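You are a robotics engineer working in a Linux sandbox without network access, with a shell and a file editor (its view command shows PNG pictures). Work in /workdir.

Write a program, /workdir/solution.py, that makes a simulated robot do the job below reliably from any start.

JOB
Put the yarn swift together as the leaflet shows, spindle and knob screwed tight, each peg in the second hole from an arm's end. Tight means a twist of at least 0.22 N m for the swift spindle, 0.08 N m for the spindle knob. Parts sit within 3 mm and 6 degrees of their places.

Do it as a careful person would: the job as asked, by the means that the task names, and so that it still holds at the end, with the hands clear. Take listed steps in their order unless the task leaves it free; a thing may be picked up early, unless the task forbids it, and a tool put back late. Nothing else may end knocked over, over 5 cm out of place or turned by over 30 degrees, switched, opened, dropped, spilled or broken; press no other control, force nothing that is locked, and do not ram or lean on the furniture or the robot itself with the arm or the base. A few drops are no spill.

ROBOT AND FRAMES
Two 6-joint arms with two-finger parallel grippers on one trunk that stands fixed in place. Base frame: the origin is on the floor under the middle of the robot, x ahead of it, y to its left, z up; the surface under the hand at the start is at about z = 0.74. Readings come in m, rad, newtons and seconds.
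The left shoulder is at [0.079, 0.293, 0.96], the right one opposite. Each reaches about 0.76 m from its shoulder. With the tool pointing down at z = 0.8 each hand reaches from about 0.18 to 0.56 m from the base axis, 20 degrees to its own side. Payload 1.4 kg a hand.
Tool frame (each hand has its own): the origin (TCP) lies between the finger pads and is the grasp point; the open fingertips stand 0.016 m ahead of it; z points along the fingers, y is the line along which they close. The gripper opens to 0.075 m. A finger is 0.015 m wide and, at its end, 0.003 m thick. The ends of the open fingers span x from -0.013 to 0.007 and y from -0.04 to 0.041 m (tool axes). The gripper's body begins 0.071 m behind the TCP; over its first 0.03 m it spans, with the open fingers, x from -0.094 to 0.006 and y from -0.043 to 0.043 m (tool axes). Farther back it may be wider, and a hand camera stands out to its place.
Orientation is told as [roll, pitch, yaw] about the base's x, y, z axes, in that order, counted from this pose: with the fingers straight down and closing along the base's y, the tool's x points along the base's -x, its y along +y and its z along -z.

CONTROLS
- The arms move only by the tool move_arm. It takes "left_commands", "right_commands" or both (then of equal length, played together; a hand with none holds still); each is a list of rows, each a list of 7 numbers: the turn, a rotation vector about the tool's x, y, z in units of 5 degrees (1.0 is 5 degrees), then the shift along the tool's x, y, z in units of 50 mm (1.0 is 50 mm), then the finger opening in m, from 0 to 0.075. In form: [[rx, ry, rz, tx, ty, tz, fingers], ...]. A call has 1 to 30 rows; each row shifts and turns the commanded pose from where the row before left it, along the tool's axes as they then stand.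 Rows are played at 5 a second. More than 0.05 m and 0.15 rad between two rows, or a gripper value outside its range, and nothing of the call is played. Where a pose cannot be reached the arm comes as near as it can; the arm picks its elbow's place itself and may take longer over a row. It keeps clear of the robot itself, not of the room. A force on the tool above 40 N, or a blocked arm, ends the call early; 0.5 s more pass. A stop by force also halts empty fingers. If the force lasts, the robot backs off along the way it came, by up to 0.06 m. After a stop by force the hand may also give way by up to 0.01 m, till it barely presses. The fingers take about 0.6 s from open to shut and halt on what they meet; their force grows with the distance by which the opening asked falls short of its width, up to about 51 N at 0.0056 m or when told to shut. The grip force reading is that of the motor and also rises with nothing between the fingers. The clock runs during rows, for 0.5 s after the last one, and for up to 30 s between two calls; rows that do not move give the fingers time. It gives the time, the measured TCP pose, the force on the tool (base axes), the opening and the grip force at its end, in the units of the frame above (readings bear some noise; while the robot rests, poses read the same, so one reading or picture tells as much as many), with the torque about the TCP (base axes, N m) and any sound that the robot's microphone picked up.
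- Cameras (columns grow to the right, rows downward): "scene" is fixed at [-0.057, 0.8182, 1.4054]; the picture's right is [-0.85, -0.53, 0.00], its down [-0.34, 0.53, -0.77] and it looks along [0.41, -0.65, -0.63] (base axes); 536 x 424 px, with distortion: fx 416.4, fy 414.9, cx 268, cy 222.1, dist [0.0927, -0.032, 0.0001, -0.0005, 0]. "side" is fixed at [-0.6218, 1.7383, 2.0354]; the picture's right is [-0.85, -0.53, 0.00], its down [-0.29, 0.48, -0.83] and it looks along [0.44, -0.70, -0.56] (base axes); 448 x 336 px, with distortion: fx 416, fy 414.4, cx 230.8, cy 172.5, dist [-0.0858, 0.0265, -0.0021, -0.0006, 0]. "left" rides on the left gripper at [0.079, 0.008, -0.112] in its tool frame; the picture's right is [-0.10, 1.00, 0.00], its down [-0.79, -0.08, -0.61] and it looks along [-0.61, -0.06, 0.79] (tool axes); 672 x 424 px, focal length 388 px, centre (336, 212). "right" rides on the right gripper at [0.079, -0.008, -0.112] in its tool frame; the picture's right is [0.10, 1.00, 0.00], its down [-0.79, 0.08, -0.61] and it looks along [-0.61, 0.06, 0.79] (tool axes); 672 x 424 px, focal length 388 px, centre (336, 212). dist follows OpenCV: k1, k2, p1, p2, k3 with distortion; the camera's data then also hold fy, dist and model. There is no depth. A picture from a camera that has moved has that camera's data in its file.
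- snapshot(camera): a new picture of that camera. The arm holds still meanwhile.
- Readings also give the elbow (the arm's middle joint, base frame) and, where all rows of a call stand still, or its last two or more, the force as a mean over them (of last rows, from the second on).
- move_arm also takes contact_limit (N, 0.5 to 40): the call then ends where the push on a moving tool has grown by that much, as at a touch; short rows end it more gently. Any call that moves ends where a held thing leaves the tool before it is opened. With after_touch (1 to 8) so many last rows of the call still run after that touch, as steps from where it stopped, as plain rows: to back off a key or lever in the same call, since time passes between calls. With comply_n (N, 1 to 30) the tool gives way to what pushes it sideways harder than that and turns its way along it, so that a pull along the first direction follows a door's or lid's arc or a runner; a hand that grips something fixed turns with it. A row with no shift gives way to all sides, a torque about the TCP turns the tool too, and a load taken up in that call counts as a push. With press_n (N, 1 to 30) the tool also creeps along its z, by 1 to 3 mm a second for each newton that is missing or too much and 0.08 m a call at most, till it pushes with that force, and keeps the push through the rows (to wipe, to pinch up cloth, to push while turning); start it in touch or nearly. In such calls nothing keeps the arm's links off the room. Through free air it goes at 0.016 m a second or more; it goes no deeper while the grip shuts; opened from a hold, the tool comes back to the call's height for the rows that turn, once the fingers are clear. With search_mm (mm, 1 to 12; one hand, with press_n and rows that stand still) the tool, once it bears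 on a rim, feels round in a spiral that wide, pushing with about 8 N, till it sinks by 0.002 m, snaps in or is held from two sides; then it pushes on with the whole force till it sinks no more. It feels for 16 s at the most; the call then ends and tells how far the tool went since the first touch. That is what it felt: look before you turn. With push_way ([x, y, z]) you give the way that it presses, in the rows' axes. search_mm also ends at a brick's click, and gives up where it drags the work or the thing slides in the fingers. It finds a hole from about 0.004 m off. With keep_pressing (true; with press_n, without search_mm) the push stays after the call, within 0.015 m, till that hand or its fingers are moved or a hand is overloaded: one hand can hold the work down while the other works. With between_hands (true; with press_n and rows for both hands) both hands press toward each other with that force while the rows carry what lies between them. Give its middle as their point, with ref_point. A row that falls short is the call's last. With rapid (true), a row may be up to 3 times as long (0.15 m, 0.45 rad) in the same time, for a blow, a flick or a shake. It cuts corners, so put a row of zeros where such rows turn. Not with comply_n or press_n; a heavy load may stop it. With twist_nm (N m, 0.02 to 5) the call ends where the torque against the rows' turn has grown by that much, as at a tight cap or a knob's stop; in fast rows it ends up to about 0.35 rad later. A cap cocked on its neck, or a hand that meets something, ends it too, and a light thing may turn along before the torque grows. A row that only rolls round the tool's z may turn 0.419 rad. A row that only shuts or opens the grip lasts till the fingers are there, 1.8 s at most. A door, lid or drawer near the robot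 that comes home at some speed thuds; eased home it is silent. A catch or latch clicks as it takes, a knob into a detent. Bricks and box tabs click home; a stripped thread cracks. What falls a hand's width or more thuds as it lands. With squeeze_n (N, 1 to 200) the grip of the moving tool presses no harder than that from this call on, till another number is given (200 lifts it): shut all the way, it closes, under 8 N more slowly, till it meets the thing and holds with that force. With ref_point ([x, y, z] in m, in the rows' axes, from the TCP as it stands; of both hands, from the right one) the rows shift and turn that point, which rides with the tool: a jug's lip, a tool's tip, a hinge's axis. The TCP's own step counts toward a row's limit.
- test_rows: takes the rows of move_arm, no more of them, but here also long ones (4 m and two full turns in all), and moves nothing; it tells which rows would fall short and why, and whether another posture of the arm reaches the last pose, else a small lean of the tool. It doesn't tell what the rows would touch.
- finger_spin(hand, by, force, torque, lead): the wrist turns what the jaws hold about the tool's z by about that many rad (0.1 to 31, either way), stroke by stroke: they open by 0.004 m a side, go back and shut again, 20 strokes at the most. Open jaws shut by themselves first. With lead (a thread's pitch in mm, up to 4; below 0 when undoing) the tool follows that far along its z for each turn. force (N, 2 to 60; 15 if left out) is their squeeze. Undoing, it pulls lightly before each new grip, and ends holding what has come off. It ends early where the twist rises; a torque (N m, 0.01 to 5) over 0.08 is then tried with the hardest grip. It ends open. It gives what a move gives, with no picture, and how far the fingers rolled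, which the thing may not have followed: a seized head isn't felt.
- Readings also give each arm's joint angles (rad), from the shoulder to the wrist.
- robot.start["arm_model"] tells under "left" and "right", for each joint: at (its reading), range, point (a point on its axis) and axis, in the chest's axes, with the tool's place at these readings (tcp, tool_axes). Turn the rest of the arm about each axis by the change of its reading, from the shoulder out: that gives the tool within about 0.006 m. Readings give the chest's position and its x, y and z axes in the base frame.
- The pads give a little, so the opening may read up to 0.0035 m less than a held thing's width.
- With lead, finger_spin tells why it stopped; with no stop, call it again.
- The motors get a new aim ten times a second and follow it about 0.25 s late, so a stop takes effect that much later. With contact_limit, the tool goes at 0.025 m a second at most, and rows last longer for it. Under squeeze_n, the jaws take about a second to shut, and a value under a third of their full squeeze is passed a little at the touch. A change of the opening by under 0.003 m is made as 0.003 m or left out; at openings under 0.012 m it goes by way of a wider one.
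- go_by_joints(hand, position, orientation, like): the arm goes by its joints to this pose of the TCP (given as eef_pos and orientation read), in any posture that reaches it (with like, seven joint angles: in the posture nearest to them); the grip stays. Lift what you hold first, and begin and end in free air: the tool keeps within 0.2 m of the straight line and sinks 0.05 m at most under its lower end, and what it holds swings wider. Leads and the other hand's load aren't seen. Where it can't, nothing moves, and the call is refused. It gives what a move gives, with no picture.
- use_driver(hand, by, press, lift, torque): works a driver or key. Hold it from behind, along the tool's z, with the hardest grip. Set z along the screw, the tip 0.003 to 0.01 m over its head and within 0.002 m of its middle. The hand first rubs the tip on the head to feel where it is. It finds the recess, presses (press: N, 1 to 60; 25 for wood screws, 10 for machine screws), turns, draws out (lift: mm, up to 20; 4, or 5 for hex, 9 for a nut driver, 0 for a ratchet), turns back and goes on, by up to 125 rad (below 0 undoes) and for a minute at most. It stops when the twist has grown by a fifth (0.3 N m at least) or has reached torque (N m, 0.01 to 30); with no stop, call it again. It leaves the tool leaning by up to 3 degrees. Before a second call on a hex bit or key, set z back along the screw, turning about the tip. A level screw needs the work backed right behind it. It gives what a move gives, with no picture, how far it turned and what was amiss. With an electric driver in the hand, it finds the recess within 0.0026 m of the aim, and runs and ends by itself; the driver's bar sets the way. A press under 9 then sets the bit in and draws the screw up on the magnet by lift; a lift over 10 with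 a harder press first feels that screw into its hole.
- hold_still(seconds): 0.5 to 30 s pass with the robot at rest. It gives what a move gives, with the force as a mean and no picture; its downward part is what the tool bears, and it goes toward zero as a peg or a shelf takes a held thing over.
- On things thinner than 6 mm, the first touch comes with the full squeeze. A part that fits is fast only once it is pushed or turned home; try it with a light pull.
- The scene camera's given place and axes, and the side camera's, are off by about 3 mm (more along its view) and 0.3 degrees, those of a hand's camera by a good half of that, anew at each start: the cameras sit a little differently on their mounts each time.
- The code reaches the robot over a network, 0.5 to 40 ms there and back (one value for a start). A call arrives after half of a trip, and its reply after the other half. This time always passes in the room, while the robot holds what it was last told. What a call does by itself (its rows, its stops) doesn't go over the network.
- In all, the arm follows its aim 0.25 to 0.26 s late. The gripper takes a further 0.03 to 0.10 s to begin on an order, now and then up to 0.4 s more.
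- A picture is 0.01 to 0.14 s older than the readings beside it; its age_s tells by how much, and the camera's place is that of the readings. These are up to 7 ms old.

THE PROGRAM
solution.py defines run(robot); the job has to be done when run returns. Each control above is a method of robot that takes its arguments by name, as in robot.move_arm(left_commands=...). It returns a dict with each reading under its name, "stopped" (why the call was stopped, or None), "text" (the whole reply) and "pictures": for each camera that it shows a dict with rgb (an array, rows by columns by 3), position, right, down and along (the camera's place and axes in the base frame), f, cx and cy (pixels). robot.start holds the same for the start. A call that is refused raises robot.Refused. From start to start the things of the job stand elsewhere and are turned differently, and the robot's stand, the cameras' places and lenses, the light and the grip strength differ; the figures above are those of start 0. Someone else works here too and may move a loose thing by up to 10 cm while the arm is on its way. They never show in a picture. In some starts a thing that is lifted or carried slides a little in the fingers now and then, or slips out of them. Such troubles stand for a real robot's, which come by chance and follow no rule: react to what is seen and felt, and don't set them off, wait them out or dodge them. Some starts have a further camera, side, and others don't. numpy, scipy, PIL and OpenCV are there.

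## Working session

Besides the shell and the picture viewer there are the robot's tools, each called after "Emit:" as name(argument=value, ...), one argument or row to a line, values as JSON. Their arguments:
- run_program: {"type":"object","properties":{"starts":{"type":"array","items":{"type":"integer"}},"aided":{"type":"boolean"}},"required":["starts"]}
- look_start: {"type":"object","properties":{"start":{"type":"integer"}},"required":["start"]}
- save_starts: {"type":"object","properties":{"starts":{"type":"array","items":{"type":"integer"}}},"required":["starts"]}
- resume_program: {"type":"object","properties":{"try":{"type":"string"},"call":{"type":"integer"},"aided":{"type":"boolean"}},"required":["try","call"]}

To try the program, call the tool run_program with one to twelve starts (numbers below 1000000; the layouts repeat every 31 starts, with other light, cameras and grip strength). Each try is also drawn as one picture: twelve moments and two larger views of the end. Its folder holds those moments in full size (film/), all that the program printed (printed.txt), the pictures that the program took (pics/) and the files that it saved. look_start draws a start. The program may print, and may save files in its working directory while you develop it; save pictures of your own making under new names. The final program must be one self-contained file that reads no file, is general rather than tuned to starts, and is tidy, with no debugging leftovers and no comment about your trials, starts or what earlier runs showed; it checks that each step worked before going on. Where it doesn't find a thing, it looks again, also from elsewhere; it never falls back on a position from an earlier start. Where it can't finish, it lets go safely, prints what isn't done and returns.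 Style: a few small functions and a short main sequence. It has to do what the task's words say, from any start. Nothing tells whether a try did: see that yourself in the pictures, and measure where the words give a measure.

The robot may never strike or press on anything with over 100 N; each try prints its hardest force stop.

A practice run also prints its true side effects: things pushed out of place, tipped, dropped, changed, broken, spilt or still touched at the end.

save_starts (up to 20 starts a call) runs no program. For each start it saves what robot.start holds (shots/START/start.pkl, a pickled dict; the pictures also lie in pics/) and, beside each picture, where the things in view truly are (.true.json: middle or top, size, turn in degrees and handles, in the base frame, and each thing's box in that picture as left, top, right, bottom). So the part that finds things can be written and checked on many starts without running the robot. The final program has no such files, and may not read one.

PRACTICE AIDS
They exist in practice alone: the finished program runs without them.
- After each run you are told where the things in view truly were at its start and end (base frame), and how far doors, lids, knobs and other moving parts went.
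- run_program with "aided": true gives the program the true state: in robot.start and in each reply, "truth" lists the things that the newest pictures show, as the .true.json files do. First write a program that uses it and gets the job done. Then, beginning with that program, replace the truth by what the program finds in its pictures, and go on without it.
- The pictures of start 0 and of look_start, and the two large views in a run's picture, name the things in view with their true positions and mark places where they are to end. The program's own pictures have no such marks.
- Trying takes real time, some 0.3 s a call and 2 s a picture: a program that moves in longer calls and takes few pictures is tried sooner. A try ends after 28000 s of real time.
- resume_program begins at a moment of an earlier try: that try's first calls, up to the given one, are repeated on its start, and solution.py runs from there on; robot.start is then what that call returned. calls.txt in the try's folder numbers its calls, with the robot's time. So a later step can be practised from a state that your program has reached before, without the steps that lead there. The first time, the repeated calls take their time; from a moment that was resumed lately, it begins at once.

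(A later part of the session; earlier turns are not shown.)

```bash
cd /workdir; python3 -c "
import pickle,cv2,numpy as np
ims=[]
for s in range(12):
    d=pickle.load(open(f'shots/{s}/start.pkl','rb'))
    ims.append(d['pictures']['scene']['rgb'][:,:,::-1])
cv2.imwrite('m1.png',np.vstack([np.hstack(ims[i*3:i*3+3]) for i in range(4)]))
d=pickle.load(open(f'shots/0/start.pkl','rb'))
im=d['pictures']['scene']['rgb'][50:240,40:250,::-1]
cv2.imwrite('m2.png',cv2.resize(im,None,fx=5,fy=5,interpolation=cv2.INTER_CUBIC))
"
```

```text
(no output)
```

View /workdir/m1.png

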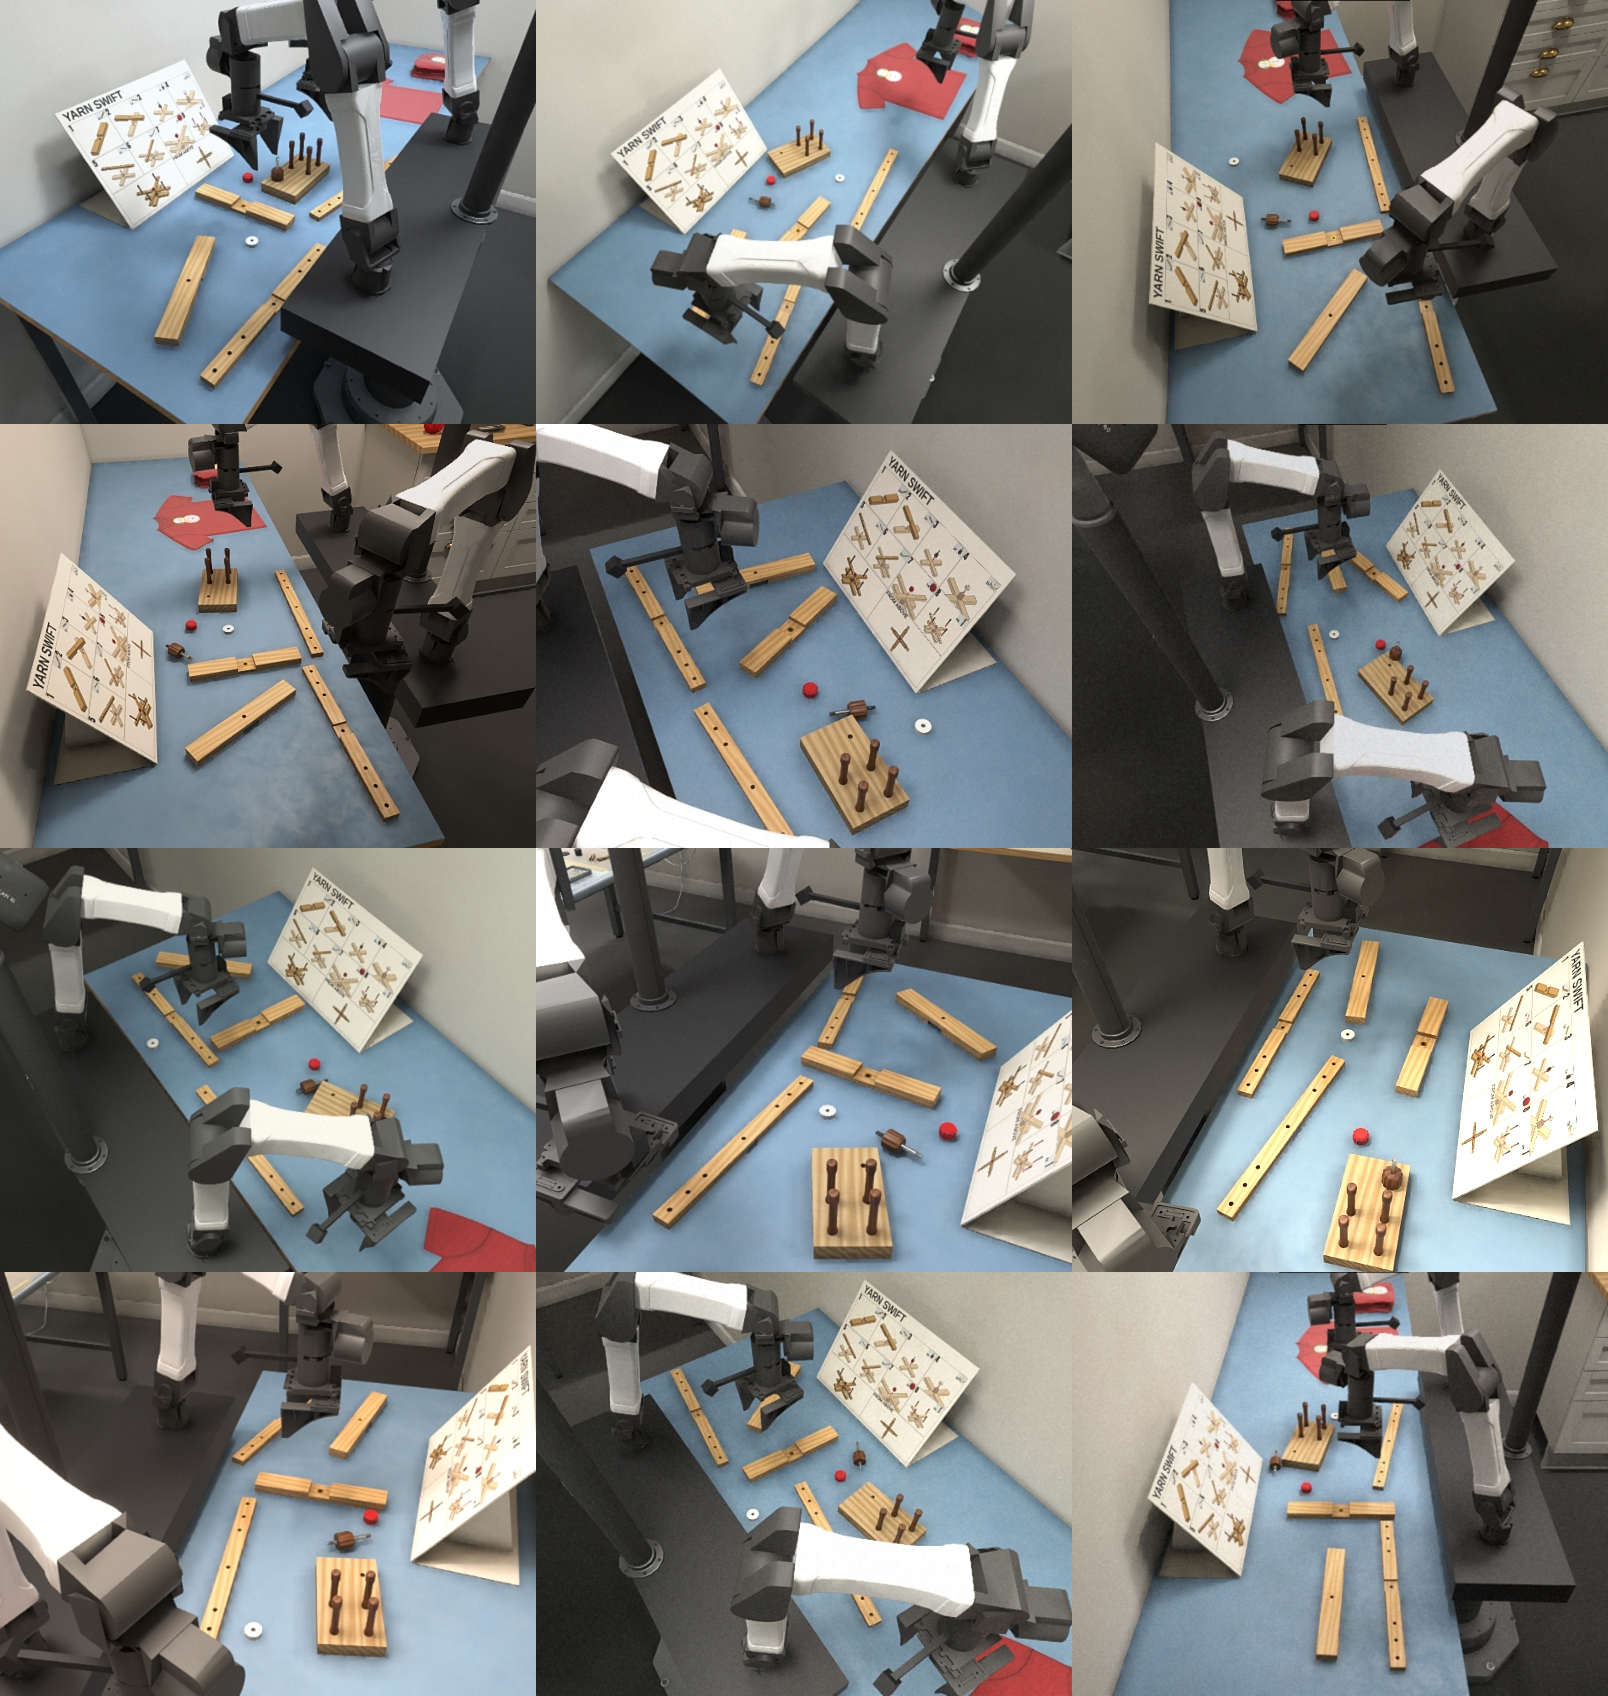

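View /workdir/m2.png

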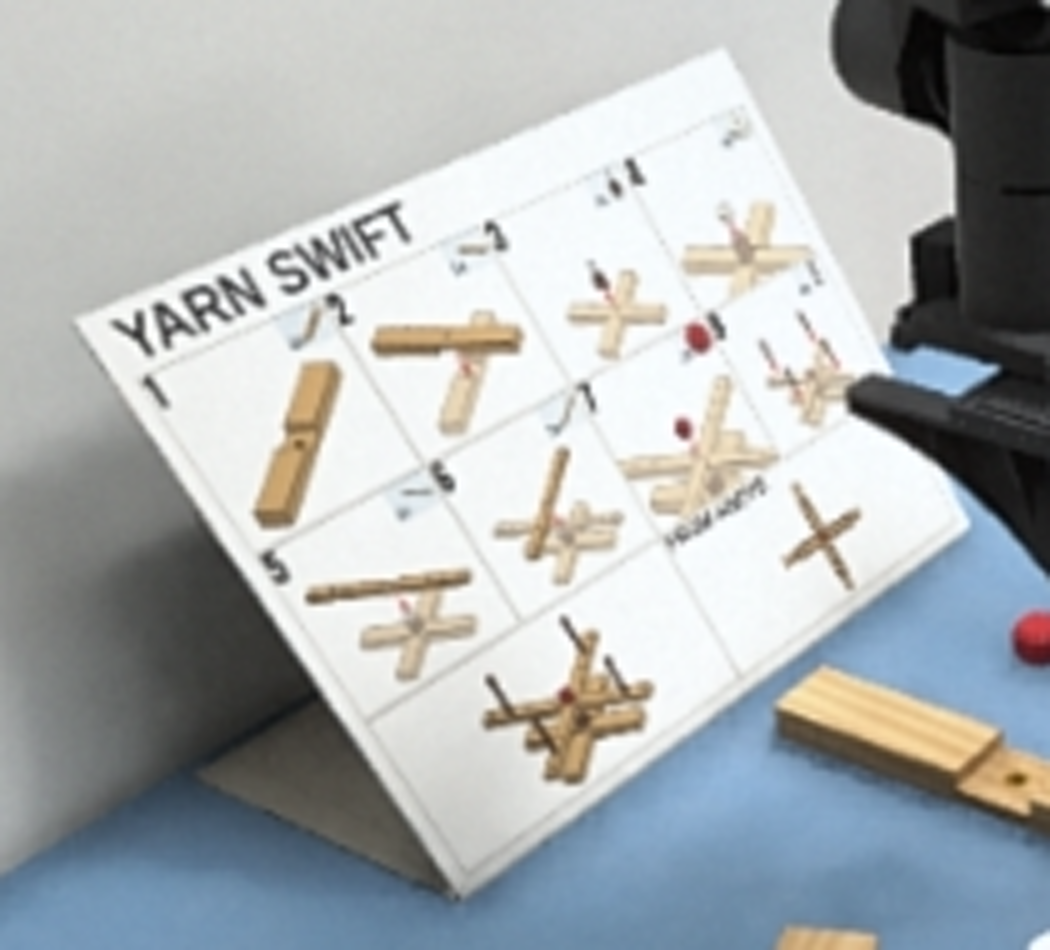

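```bash
mkdir -p /workdir/dev; cd /workdir; cat > dev/base0.py <<'E'
import numpy as np, json, pickle
from scipy.spatial.transform import Rotation as Rot
R0=np.diag([-1.,1,-1])
def Rof(rpy): return Rot.from_euler('xyz',rpy).as_matrix()@R0
def rpy_of(R): return Rot.from_matrix(R@R0).as_euler('xyz')
class H:
    def __init__(s,robot,side):
        s.r=robot; s.side=side; s.last=robot.start
        s.p,s.R=s.meas(); s.g=robot.start[side+'_opening']
    def meas(s):
        return np.array(s.last[s.side+'_eef_pos']),Rof(s.last[s.side+'_orientation'])
    def go(s,p,R=None,g=None,step=0.04,ang=0.14,extra=0,**kw):
        R=s.R if R is None else R; p=np.array(p,float); g=s.g if g is None else g
        rv=Rot.from_matrix(s.R.T@R).as_rotvec()
        n=int(max(1,np.ceil(np.linalg.norm(p-s.p)/step),np.ceil(np.linalg.norm(rv)/ang)))
        rows=[]
        for i in range(n):
            Ri=s.R@Rot.from_rotvec(rv*i/n).as_matrix()
            rows.append(list(np.degrees(rv/n)/5)+list(Ri.T@(p-s.p)/n/0.05)+[g])
        rows+= [[0]*6+[g]]*extra
        for i in range(0,len(rows),30):
            s.last=s.r.move_arm(**{s.side+'_commands':[[float(v) for v in r] for r in rows[i:i+30]]},**kw)
        s.p,s.R,s.g=p,R,g
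        pm,Rm=s.meas()
        print(s.side,'t',s.last['time_s'],'cmd',p.round(4),'err mm',((pm-p)*1000).round(1),'deg',np.degrees(Rot.from_matrix(Rm@R.T).as_rotvec()).round(2),'F',s.last[s.side+'_contact_force'],s.last['stopped'],list(s.last.get('pictures',{})))
        return s.last
E
cat dev/base0.py > solution.py; cat >> solution.py <<'E'
def run(robot):
    print(json.dumps(robot.start.get('truth')))
    print([a for a in dir(robot)])
    L=H(robot,'left'); Rr=H(robot,'right')
    Rr.go([0.3,-0.4,0.97])
    print(Rr.last['text']); print(Rr.last.keys())
    L.go([0.45,0.13,1.05],Rof([0,-0.6,0]))
    o=robot.snapshot(camera='left'); print(o['text']); print(o.keys()); print(json.dumps(o.get('truth')))
    L.go([0.55,0.13,1.08],Rof([0,-0.7,0]))
    robot.snapshot(camera='left')
    L.go([0.58,0.22,1.02],Rof([0,-0.7,0]))
    robot.snapshot(camera='left')
    L.go([0.58,0.04,1.02],Rof([0,-0.7,0]))
    robot.snapshot(camera='left')
    L.go([0.55,0.13,0.92],Rof([0,-0.7,0]))
    robot.snapshot(camera='left')
    L.go([0.45,0.13,0.95],Rof([0,0,0]))
    for i in range(3): L.go(L.p)
    L.go([0.47,0.13,0.82],Rof([0,0,0]))
    robot.snapshot(camera='left')
    for i in range(4): L.go(L.p+[0.002,0,0])
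    for i in range(4): L.go(L.p+[0,0.002,0])
    for i in range(4): L.go(L.p+[0,0,0.002])
E
```

```text
(no output)
```

Emit:
run_program(
  starts=[0],
  aided=true,
)

```text
start 0: the program ran to its end; ended at 23 s after 29 calls; force stops 0; side effects: none; picture: runs/003_start0/film.png
truly, at the start (base frame, m): lower swift foot middle [0.457, 0.128, 0.752], turned -178.0 degrees; upper swift foot middle [0.398, 0.408, 0.752], turned 114.0 degrees; bearing ring middle [0.365, 0.224, 0.745], turned 70.0 degrees; swift arm middle [0.223, 0.357, 0.748], turned 88.0 degrees; swift arm middle [0.238, -0.128, 0.748], turned -103.0 degrees; yarn peg middle [0.376, -0.072, 0.805], turned -92.0 degrees; yarn peg middle [0.432, -0.074, 0.805], turned -92.0 degrees; yarn peg middle [0.374, -0.127, 0.805], turned -92.0 degrees; yarn peg middle [0.429, -0.129, 0.805], turned -92.0 degrees; swift spindle middle [0.435, -0.005, 0.795], turned -92.0 degrees; spindle knob middle [0.522, 0.011, 0.751], turned -37.0 degrees; peg block middle [0.404, -0.058, 0.755], turned -92.0 degrees; leaflet middle [0.734, 0.13, 0.873], turned -90.0 degrees
truly, at the end (base frame, m): lower swift foot middle [0.457, 0.128, 0.752], turned -178.0 degrees; upper swift foot middle [0.398, 0.408, 0.752], turned 114.0 degrees; bearing ring middle [0.365, 0.224, 0.745], turned 70.0 degrees; swift arm middle [0.223, 0.357, 0.748], turned 88.0 degrees; swift arm middle [0.238, -0.128, 0.748], turned -103.0 degrees; yarn peg middle [0.376, -0.072, 0.805], turned -92.0 degrees; yarn peg middle [0.432, -0.074, 0.805], turned -92.0 degrees; yarn peg middle [0.374, -0.127, 0.805], turned -92.0 degrees; yarn peg middle [0.429, -0.129, 0.805], turned -92.0 degrees; swift spindle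 middle [0.435, -0.005, 0.795], turned -92.0 degrees; spindle knob middle [0.522, 0.011, 0.751], turned -37.0 degrees; leaflet middle [0.734, 0.13, 0.873], turned -90.0 degrees; peg block middle [0.404, -0.058, 0.755], turned -92.0 degrees; red t-shirt middle [0.395, -0.72, 0.742], its own corners (two of the hem, then the upper outer ends) [[0.177, -0.587, 0.742], [0.204, -0.887, 0.743], [0.516, -0.94, 0.743], [0.475, -0.481, 0.743]], the middle of its top edge [0.574, -0.704, 0.742], 100% lying open
 -0.481, 0.743]], "top_z": 0.748, "own_corners": [[0.177, -0.587, 0.742], [0.204, -0.887, 0.743], [0.516, -0.94, 0.743], [0.475, -0.481, 0.743]], "lies_open": 1.0, "neck": [0.574, -0.704, 0.742]}]
left t 4.8 cmd [0.55 0.13 1.08] err mm [ 0.8  0.4 -0.2] deg [-0.22 -0.52  0.22] F [-2.6, 1.5, -1.4] None []
left t 6.0 cmd [0.58 0.22 1.02] err mm [-1.  -3.6 -2.9] deg [-0.09  0.17  0.04] F [1.5, 0.0, 0.9] None []
left t 7.6 cmd [0.58 0.04 1.02] err mm [ 1.8 34.4  0.9] deg [-0.31 -0.29 -0.26] F [0.2, 0.0, 0.1] None []
left t 9.0 cmd [0.55 0.13 0.92] err mm [-0.1 34.2 -3.2] deg [-0.09 -0.11  0.1 ] F [2.2, -0.7, 0.6] None []
left t 10.8 cmd [0.45 0.13 0.95] err mm [-0.2 36.8 -1. ] deg [-0.   -0.29 -0.29] F [-3.7, 2.3, -1.4] None []
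left t 11.5 cmd [0.45 0.13 0.95] err mm [ 0.  37.2 -0.7] deg [-0.   -0.29 -0.23] F [-1.2, 0.8, -0.6] None []
left t 12.2 cmd [0.45 0.13 0.95] err mm [ 0.  37.2 -0.7] deg [-0.   -0.29 -0.23] F [-1.2, 0.1, -0.5] None []
left t 13.0 cmd [0.45 0.13 0.95] err mm [ 0.  37.2 -0.7] deg [-0.   -0.29 -0.23] F [-1.3, 0.2, -1.2] None []
left t 14.3 cmd [0.47 0.13 0.82] err mm [ 0.9 33.2  3.1] deg [-0.11 -0.4  -0.11] F [1.5, -0.7, 0.2] None []
left t 15.0 cmd [0.472 0.13  0.82 ] err mm [-1.  33.7  0.6] deg [ 0.   -0.06  0.  ] F [-3.3, 0.0, 0.7] None []
left t 15.8 cmd [0.474 0.13  0.82 ] err mm [-0.3 33.2  1. ] deg [ 0.   -0.29  0.  ] F [-2.3, 0.5, -0.6] None []
left t 16.5 cmd [0.476 0.13  0.82 ] err mm [-0.3 33.2  0.4] deg [ 0.   -0.29  0.  ] F [-1.6, 0.7, 0.3] None []
left t 17.2 cmd [0.478 0.13  0.82 ] err mm [ 1.3 33.  -0.4] deg [-0.   -0.23 -0.11] F [-1.3, 0.2, -0.1] None []
left t 17.9 cmd [0.478 0.132 0.82 ] err mm [ 2.5 33.7  0.3] deg [ 0.  -0.4  0. ] F [0.0, -0.5, 0.7] None []
left t 18.6 cmd [0.478 0.134 0.82 ] err mm [ 1.8 33.4 -0.8] deg [-0.   -0.17 -0.11] F [1.2, -1.0, 0.0] None []
left t 19.4 cmd [0.478 0.136 0.82 ] err mm [ 1.3 34.2 -1.8] deg [ 0.11  0.11 -0.11] F [0.3, -0.5, 0.2] None []
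left t 20.1 cmd [0.478 0.138 0.82 ] err mm [ 0.3 34.1 -3.5] deg [ 0.17  0.29 -0.12] F [0.7, 0.3, 0.0] None []
left t 20.8 cmd [0.478 0.138 0.822] err mm [ 0.6 35.1 -4.6] deg [ 0.17  0.29 -0.12] F [1.0, -0.3, -0.3] None []
left t 21.5 cmd [0.478 0.138 0.824] err mm [-0.1 35.3 -6.1] deg [ 0.17  0.4  -0.12] F [0.9, -0.7, 0.2] None []
left t 22.2 cmd [0.478 0.138 0.826] err mm [-0.7 35.4 -6.3] deg [ 0.17  0.52 -0.12] F [-0.3, 0.0, 0.0] None []
left t 22.9 cmd [0.478 0.138 0.828] err mm [-0.2 35.5 -7. ] deg [ 0.17  0.52 -0.12] F [-0.5, -0.3, 0.4] None []
```

```bash
cd /workdir; ls -R runs/003_start0; cut -c1-400 runs/003_start0/printed.txt | head -70; head -20 runs/003_start0/calls.txt | cut -c1-200
```

```text
runs/003_start0:
calls.txt
film
film.png
pics
printed.txt
solution.py

runs/003_start0/film:
00_0s.png
01_0s.png
02_6s.png
03_6s.png
04_12s.png
05_12s.png
06_17s.png
07_17s.png
08_22s.png
09_22s.png
10_23s.png
11_23s.png

runs/003_start0/pics:
000_left.json
000_left.png
000_right.json
000_right.png
000_scene.json
000_scene.png
000_side.json
000_side.png
003_left.json
003_left.png
005_left.json
005_left.png
008_left.json
008_left.png
010_left.json
010_left.png
012_left.json
012_left.png
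019_left.json
019_left.png
[{"name": "lower swift foot", "centre": [0.457, 0.128, 0.752], "size": [0.28, 0.044, 0.024], "yaw": -178.0, "tilt": 0, "foot_top_z": [0.74, 0.764]}, {"name": "upper swift foot", "centre": [0.398, 0.408, 0.752], "size": [0.28, 0.044, 0.024], "yaw": 114.0, "tilt": 0, "foot_top_z": [0.74, 0.764]}, {"name": "bearing ring", "centre": [0.365, 0.224, 0.745], "size": [0.03, 0.03, 0.01], "yaw": 70.0, "tilt
['Refused', '__class__', '__delattr__', '__dict__', '__dir__', '__doc__', '__eq__', '__firstlineno__', '__format__', '__ge__', '__getattr__', '__getattribute__', '__getstate__', '__gt__', '__hash__', '__init__', '__init_subclass__', '__le__', '__lt__', '__module__', '__ne__', '__new__', '__reduce__', '__reduce_ex__', '__repr__', '__setattr__', '__sizeof__', '__static_attributes__', '__str__', '__s
right t 2.2 cmd [ 0.3  -0.4   0.97] err mm [ 1.4  0.5 -0.2] deg [-0.52  0.23 -0.23] F [-2.3, 0.0, -0.8] None []
time_s: 2.2
left_eef_pos: [0.3511, 0.18, 0.9636]
left_orientation: [-0.007, 0.0, 0.0]
left_contact_force: [-0.2, 0.3, -0.6]
left_ft_torque: [-0.03, -0.02, 0.01]
left_opening: 0.075
left_gripper_force: 0.0
left_joint angles: [0.342, 0.321, 0.0, 1.517, 1.302, 1.566, 0.34]
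left_elbow: [0.157, 0.2651, 1.2109]
right_eef_pos: [0.3014, -0.3995, 0.9698]
right_orientation: [-0.007, 0.004, -0.002]
right_contact_force: [-2.3, 0.0, -0.8]
right_ft_torque: [-0.02, 0.03, -0.03]
right_opening: 0.075
right_gripper_force: 0.0
right_joint angles: [-0.332, 0.115, 0.0, 1.744, 1.283, 1.58, -0.33]
right_elbow: [0.1081, -0.3161, 1.2221]
right joints allow a turn about the tool's z of: [2.443, -1.745]
chest position: [0.0001, -0.0, 0.9603]
chest axes: [[1.0, 0.0, 0.0], [0.0, 1.0, 0.0], [0.0, 0.0, 1.0]]
dict_keys(['stopped', 'text', 'time_s', 'left_eef_pos', 'left_orientation', 'left_contact_force', 'left_ft_torque', 'left_opening', 'left_gripper_force', 'left_joint angles', 'left_elbow', 'right_eef_pos', 'right_orientation', 'right_contact_force', 'right_ft_torque', 'right_opening', 'right_gripper_force', 'right_joint angles', 'right_elbow', "right joints allow a turn about the tool's z of", 'ch
left t 3.7 cmd [0.45 0.13 1.05] err mm [-1.3  4.1 -4.4] deg [0.33 0.97 0.22] F [-2.3, 0.8, -1.7] None []
taken
dict_keys(['stopped', 'text', 'taken', 'truth', 'pictures'])
[{"name": "lower swift foot", "centre": [0.457, 0.128, 0.752], "size": [0.28, 0.044, 0.024], "yaw": -178.0, "tilt": 0, "foot_top_z": [0.74, 0.764]}, {"name": "upper swift foot", "centre": [0.398, 0.408, 0.752], "size": [0.28, 0.044, 0.024], "yaw": 114.0, "tilt": 0, "foot_top_z": [0.74, 0.764]}, {"name": "bearing ring", "centre": [0.365, 0.224, 0.745], "size": [0.03, 0.03, 0.01], "yaw": 70.0, "tilt
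left t 4.8 cmd [0.55 0.13 1.08] err mm [ 0.8  0.4 -0.2] deg [-0.22 -0.52  0.22] F [-2.6, 1.5, -1.4] None []
left t 6.0 cmd [0.58 0.22 1.02] err mm [-1.  -3.6 -2.9] deg [-0.09  0.17  0.04] F [1.5, 0.0, 0.9] None []
left t 7.6 cmd [0.58 0.04 1.02] err mm [ 1.8 34.4  0.9] deg [-0.31 -0.29 -0.26] F [0.2, 0.0, 0.1] None []
left t 9.0 cmd [0.55 0.13 0.92] err mm [-0.1 34.2 -3.2] deg [-0.09 -0.11  0.1 ] F [2.2, -0.7, 0.6] None []
left t 10.8 cmd [0.45 0.13 0.95] err mm [-0.2 36.8 -1. ] deg [-0.   -0.29 -0.29] F [-3.7, 2.3, -1.4] None []
left t 11.5 cmd [0.45 0.13 0.95] err mm [ 0.  37.2 -0.7] deg [-0.   -0.29 -0.23] F [-1.2, 0.8, -0.6] None []
left t 12.2 cmd [0.45 0.13 0.95] err mm [ 0.  37.2 -0.7] deg [-0.   -0.29 -0.23] F [-1.2, 0.1, -0.5] None []
left t 13.0 cmd [0.45 0.13 0.95] err mm [ 0.  37.2 -0.7] deg [-0.   -0.29 -0.23] F [-1.3, 0.2, -1.2] None []
left t 14.3 cmd [0.47 0.13 0.82] err mm [ 0.9 33.2  3.1] deg [-0.11 -0.4  -0.11] F [1.5, -0.7, 0.2] None []
left t 15.0 cmd [0.472 0.13  0.82 ] err mm [-1.  33.7  0.6] deg [ 0.   -0.06  0.  ] F [-3.3, 0.0, 0.7] None []
left t 15.8 cmd [0.474 0.13  0.82 ] err mm [-0.3 33.2  1. ] deg [ 0.   -0.29  0.  ] F [-2.3, 0.5, -0.6] None []
left t 16.5 cmd [0.476 0.13  0.82 ] err mm [-0.3 33.2  0.4] deg [ 0.   -0.29  0.  ] F [-1.6, 0.7, 0.3] None []
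left t 17.2 cmd [0.478 0.13  0.82 ] err mm [ 1.3 33.  -0.4] deg [-0.   -0.23 -0.11] F [-1.3, 0.2, -0.1] None []
left t 17.9 cmd [0.478 0.132 0.82 ] err mm [ 2.5 33.7  0.3] deg [ 0.  -0.4  0. ] F [0.0, -0.5, 0.7] None []
left t 18.6 cmd [0.478 0.134 0.82 ] err mm [ 1.8 33.4 -0.8] deg [-0.   -0.17 -0.11] F [1.2, -1.0, 0.0] None []
left t 19.4 cmd [0.478 0.136 0.82 ] err mm [ 1.3 34.2 -1.8] deg [ 0.11  0.11 -0.11] F [0.3, -0.5, 0.2] None []
left t 20.1 cmd [0.478 0.138 0.82 ] err mm [ 0.3 34.1 -3.5] deg [ 0.17  0.29 -0.12] F [0.7, 0.3, 0.0] None []
left t 20.8 cmd [0.478 0.138 0.822] err mm [ 0.6 35.1 -4.6] deg [ 0.17  0.29 -0.12] F [1.0, -0.3, -0.3] None []
left t 21.5 cmd [0.478 0.138 0.824] err mm [-0.1 35.3 -6.1] deg [ 0.17  0.4  -0.12] F [0.9, -0.7, 0.2] None []
left t 22.2 cmd [0.478 0.138 0.826] err mm [-0.7 35.4 -6.3] deg [ 0.17  0.52 -0.12] F [-0.3, 0.0, 0.0] None []
left t 22.9 cmd [0.478 0.138 0.828] err mm [-0.2 35.5 -7. ] deg [ 0.17  0.52 -0.12] F [-0.5, -0.3, 0.4] None []
1 2.2 s move_arm
2 3.7 s move_arm
3 3.7 s snapshot
4 4.8 s move_arm
5 4.9 s snapshot
6 6.0 s move_arm
7 6.0 s snapshot
8 7.6 s move_arm
9 7.6 s snapshot
10 9.0 s move_arm
11 9.0 s snapshot
12 10.8 s move_arm
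13 11.5 s move_arm
14 12.2 s move_arm
15 13.0 s move_arm
16 14.3 s move_arm
17 14.3 s snapshot
18 15.0 s move_arm
19 15.8 s move_arm
20 16.5 s move_arm
```

```bash
cd /workdir; cat > dev/mont.py <<'E'
import sys,cv2,numpy as np
def mont(files,out,cols=2,scale=1.0,rot=False,crop=None,label=True):
    ims=[]
    for f in files:
        im=cv2.imread(f) if isinstance(f,str) else f
        if crop: im=im[crop[1]:crop[3],crop[0]:crop[2]]
        if rot: im=im[::-1,::-1]
        im=cv2.resize(im,None,fx=scale,fy=scale,interpolation=cv2.INTER_CUBIC if scale>1 else cv2.INTER_AREA)
        if label and isinstance(f,str): cv2.putText(im,f.split('/')[-1][:-4],(3,14),0,0.5,(0,255,255),1)
        ims.append(im)
    h=max(i.shape[0] for i in ims); w=max(i.shape[1] for i in ims)
    ims=[np.pad(i,((0,h-i.shape[0]),(0,w-i.shape[1]),(0,0))) for i in ims]
    while len(ims)%cols: ims.append(np.zeros_like(ims[0]))
    cv2.imwrite(out,np.vstack([np.hstack(ims[i:i+cols]) for i in range(0,len(ims),cols)]))
if __name__=='__main__':
    import argparse
    a=argparse.ArgumentParser(); a.add_argument('files',nargs='+'); a.add_argument('-o',default='m.png'); a.add_argument('-c',type=int,default=2); a.add_argument('-s',type=float,default=1); a.add_argument('-r',action='store_true'); a.add_argument('--crop',type=int,nargs=4)
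    a=a.parse_args(); mont(a.files,a.o,a.c,a.s,a.r,a.crop)
E
python3 dev/mont.py runs/003_start0/pics/0{03,05,08,10,12,19}_left.png -r -s 1.2
```

```text
(no output)
```

View /workdir/m.png

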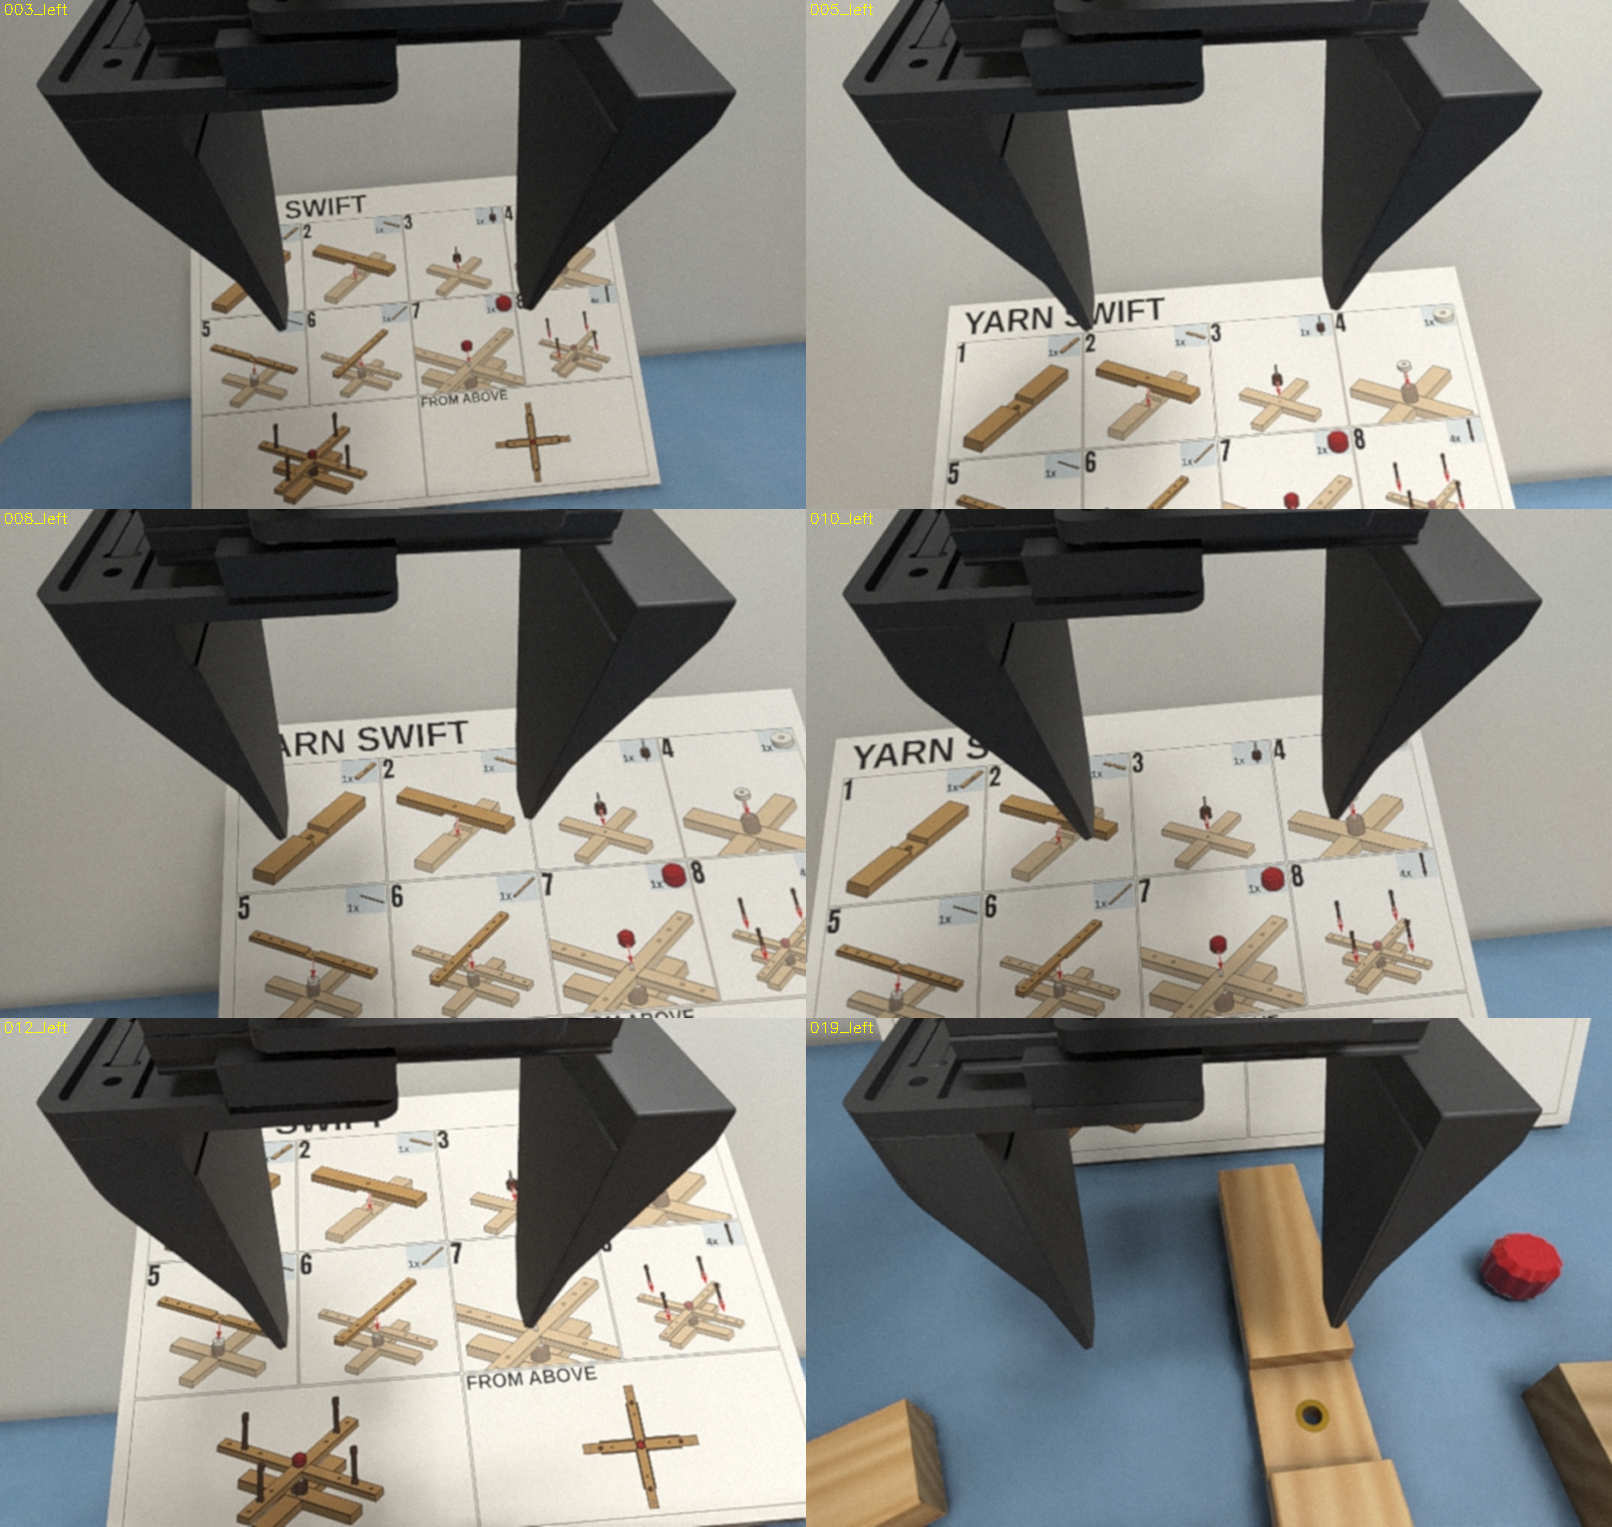

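```bash
cd /workdir; cat dev/base0.py > solution.py; cat >> solution.py <<'E'
def run(robot):
    L=H(robot,'left'); Rr=H(robot,'right')
    Rr.go([0.3,-0.4,0.97])
    L.go([0.42,0.2,0.85])
    print('big there and back')
    for i in range(3):
        L.go(L.p+[0,0,0.03]); L.go(L.p-[0,0,0.03])
    print('z steps')
    for i in range(10): L.go(L.p+[0,0,0.001])
    for i in range(10): L.go(L.p-[0,0,0.001])
    print('y steps')
    for i in range(10): L.go(L.p+[0,0.001,0])
    for i in range(10): L.go(L.p-[0,0.001,0])
    print('x steps')
    for i in range(10): L.go(L.p+[0.001,0,0])
    for i in range(10): L.go(L.p-[0.001,0,0])
    print('slow')
    L.go(L.p+[0,0,0.02],step=0.002); L.go(L.p-[0,0,0.02],step=0.002)
    L.go(L.p+[0,0.02,0],step=0.002); L.go(L.p-[0,0.02,0],step=0.002)
    L.go(L.p+[0.02,0,0],step=0.002); L.go(L.p-[0.02,0,0],step=0.002)
    o=robot.hold_still(seconds=3); print(o['text'])
    o=robot.test_rows(left_commands=[[0,0,0,-4,0,0,0.075]]); print(o)
    o=robot.test_rows(left_commands=[[0,0,0,0,-6,0,0.075]]); print(o)
    L.go([0.42,0.2,0.95])
    L.go([0.6,0.2,0.95]); print(L.last['text'])
    L.go([0.42,0.2,0.95])
E
```

```text
(no output)
```

Emit:
run_program(
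  starts=[0],
)

```text
start 0: the program ran to its end; ended at 74 s after 80 calls; force stops 0; side effects: none; picture: runs/004_start0/film.png
truly, at the start (base frame, m): lower swift foot middle [0.457, 0.128, 0.752], turned -178.0 degrees; upper swift foot middle [0.398, 0.408, 0.752], turned 114.0 degrees; bearing ring middle [0.365, 0.224, 0.745], turned 70.0 degrees; swift arm middle [0.223, 0.357, 0.748], turned 88.0 degrees; swift arm middle [0.238, -0.128, 0.748], turned -103.0 degrees; yarn peg middle [0.376, -0.072, 0.805], turned -92.0 degrees; yarn peg middle [0.432, -0.074, 0.805], turned -92.0 degrees; yarn peg middle [0.374, -0.127, 0.805], turned -92.0 degrees; yarn peg middle [0.429, -0.129, 0.805], turned -92.0 degrees; swift spindle middle [0.435, -0.005, 0.795], turned -92.0 degrees; spindle knob middle [0.522, 0.011, 0.751], turned -37.0 degrees; peg block middle [0.404, -0.058, 0.755], turned -92.0 degrees; leaflet middle [0.734, 0.13, 0.873], turned -90.0 degrees
truly, at the end (base frame, m): lower swift foot middle [0.457, 0.128, 0.752], turned -178.0 degrees; upper swift foot middle [0.398, 0.408, 0.752], turned 114.0 degrees; bearing ring middle [0.365, 0.224, 0.745], turned 70.0 degrees; swift arm middle [0.223, 0.357, 0.748], turned 88.0 degrees; swift arm middle [0.238, -0.128, 0.748], turned -103.0 degrees; yarn peg middle [0.376, -0.072, 0.805], turned -92.0 degrees; yarn peg middle [0.432, -0.074, 0.805], turned -92.0 degrees; yarn peg middle [0.374, -0.127, 0.805], turned -92.0 degrees; yarn peg middle [0.429, -0.129, 0.805], turned -92.0 degrees; swift spindle middle [0.435, -0.005, 0.795], turned -92.0 degrees; spindle knob middle [0.522, 0.011, 0.751], turned -37.0 degrees; peg block middle [0.404, -0.058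, 0.755], turned -92.0 degrees; red t-shirt middle [0.395, -0.72, 0.742], its own corners (two of the hem, then the upper outer ends) [[0.177, -0.587, 0.742], [0.204, -0.887, 0.743], [0.516, -0.94, 0.743], [0.475, -0.481, 0.743]], the middle of its top edge [0.574, -0.704, 0.742], 100% lying open
-0.332]
right_elbow: [0.108, -0.317, 1.222]
chest position: [0.0001, -0.0, 0.9603]
chest axes: [[1.0, 0.0, 0.0], [0.0, 1.0, 0.0], [0.0, 0.0, 1.0]]
{'stopped': None, 'text': 'left hand would fall short: row 1 (row 1: joint 4 at its end (1 is at the shoulder); short by 0.093 m and 0.0 rad; no clear posture reaches the last pose from here; it does with the tool turned by [0.0, -0.524, 0.0] rad about the base axes)', 'left hand would fall short': 'row 1 (row 1: joint 4 at its end (1 is at the shoulder); short by 0.093 m and 0.0 rad; no clear posture reaches the last pose from here; it does with the tool turned by [0.0, -0.524, 0.0] rad about the base axes)', 'pictures': {}}
{'stopped': None, 'text': 'left hand would fall short: row 1 (row 1: joint 4 at its end (1 is at the shoulder); short by 0.073 m and 0.0 rad; no clear posture reaches the last pose from here; it does with the tool turned by [-0.192, -0.192, 0.0] rad about the base axes)', 'left hand would fall short': 'row 1 (row 1: joint 4 at its end (1 is at the shoulder); short by 0.073 m and 0.0 rad; no clear posture reaches the last pose from here; it does with the tool turned by [-0.192, -0.192, 0.0] rad about the base axes)', 'pictures': {}}
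left t 71.6 cmd [0.42 0.2  0.95] err mm [-1.6  0.4 -3.6] deg [ 0.17  0.57 -0.  ] F [-0.9, 1.3, 0.0] None []
left t 72.5 cmd [0.6  0.2  0.95] err mm [-131.1   -1.5    0.7] deg [-0.12 -0.69  0.11] F [-2.6, 1.0, -0.7] None []
time_s: 72.5
left_eef_pos: [0.4689, 0.1985, 0.9507]
left_orientation: [-0.007, -0.012, 0.0]
left_contact_force: [-2.6, 1.0, -0.7]
left_ft_torque: [-0.01, -0.06, 0.01]
left_opening: 0.075
left_gripper_force: 0.0
left_joint angles: [0.22, 0.826, 0.0, 0.775, 1.527, 1.567, 0.218]
left_elbow: [0.2689, 0.2529, 1.1391]
left hand out of reach, approached as far as the arm can: row 2 (row 2: joint 4 at its end (1 is at the shoulder); short by 0.026 m and 0.0 rad)
right_eef_pos: [0.3023, -0.3998, 0.9698]
right_orientation: [-0.005, 0.0, -0.002]
right_contact_force: [-1.1, 0.7, 0.1]
right_ft_torque: [0.0, -0.02, -0.02]
right_opening: 0.075
right_gripper_force: 0.0
right_joint angles: [-0.333, 0.117, 0.0, 1.742, 1.281, 1.576, -0.332]
right_elbow: [0.108, -0.317, 1.222]
left joints allow a turn about the tool's z of: [2.269, -1.92]
chest position: [0.0001, -0.0, 0.9603]
chest axes: [[1.0, 0.0, 0.0], [0.0, 1.0, 0.0], [0.0, 0.0, 1.0]]
left t 74.0 cmd [0.42 0.2  0.95] err mm [-1.293e+02 -1.000e-01 -1.600e+00] deg [ 0.    0.29 -0.  ] F [2.0, -0.1, 0.6] None []
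```

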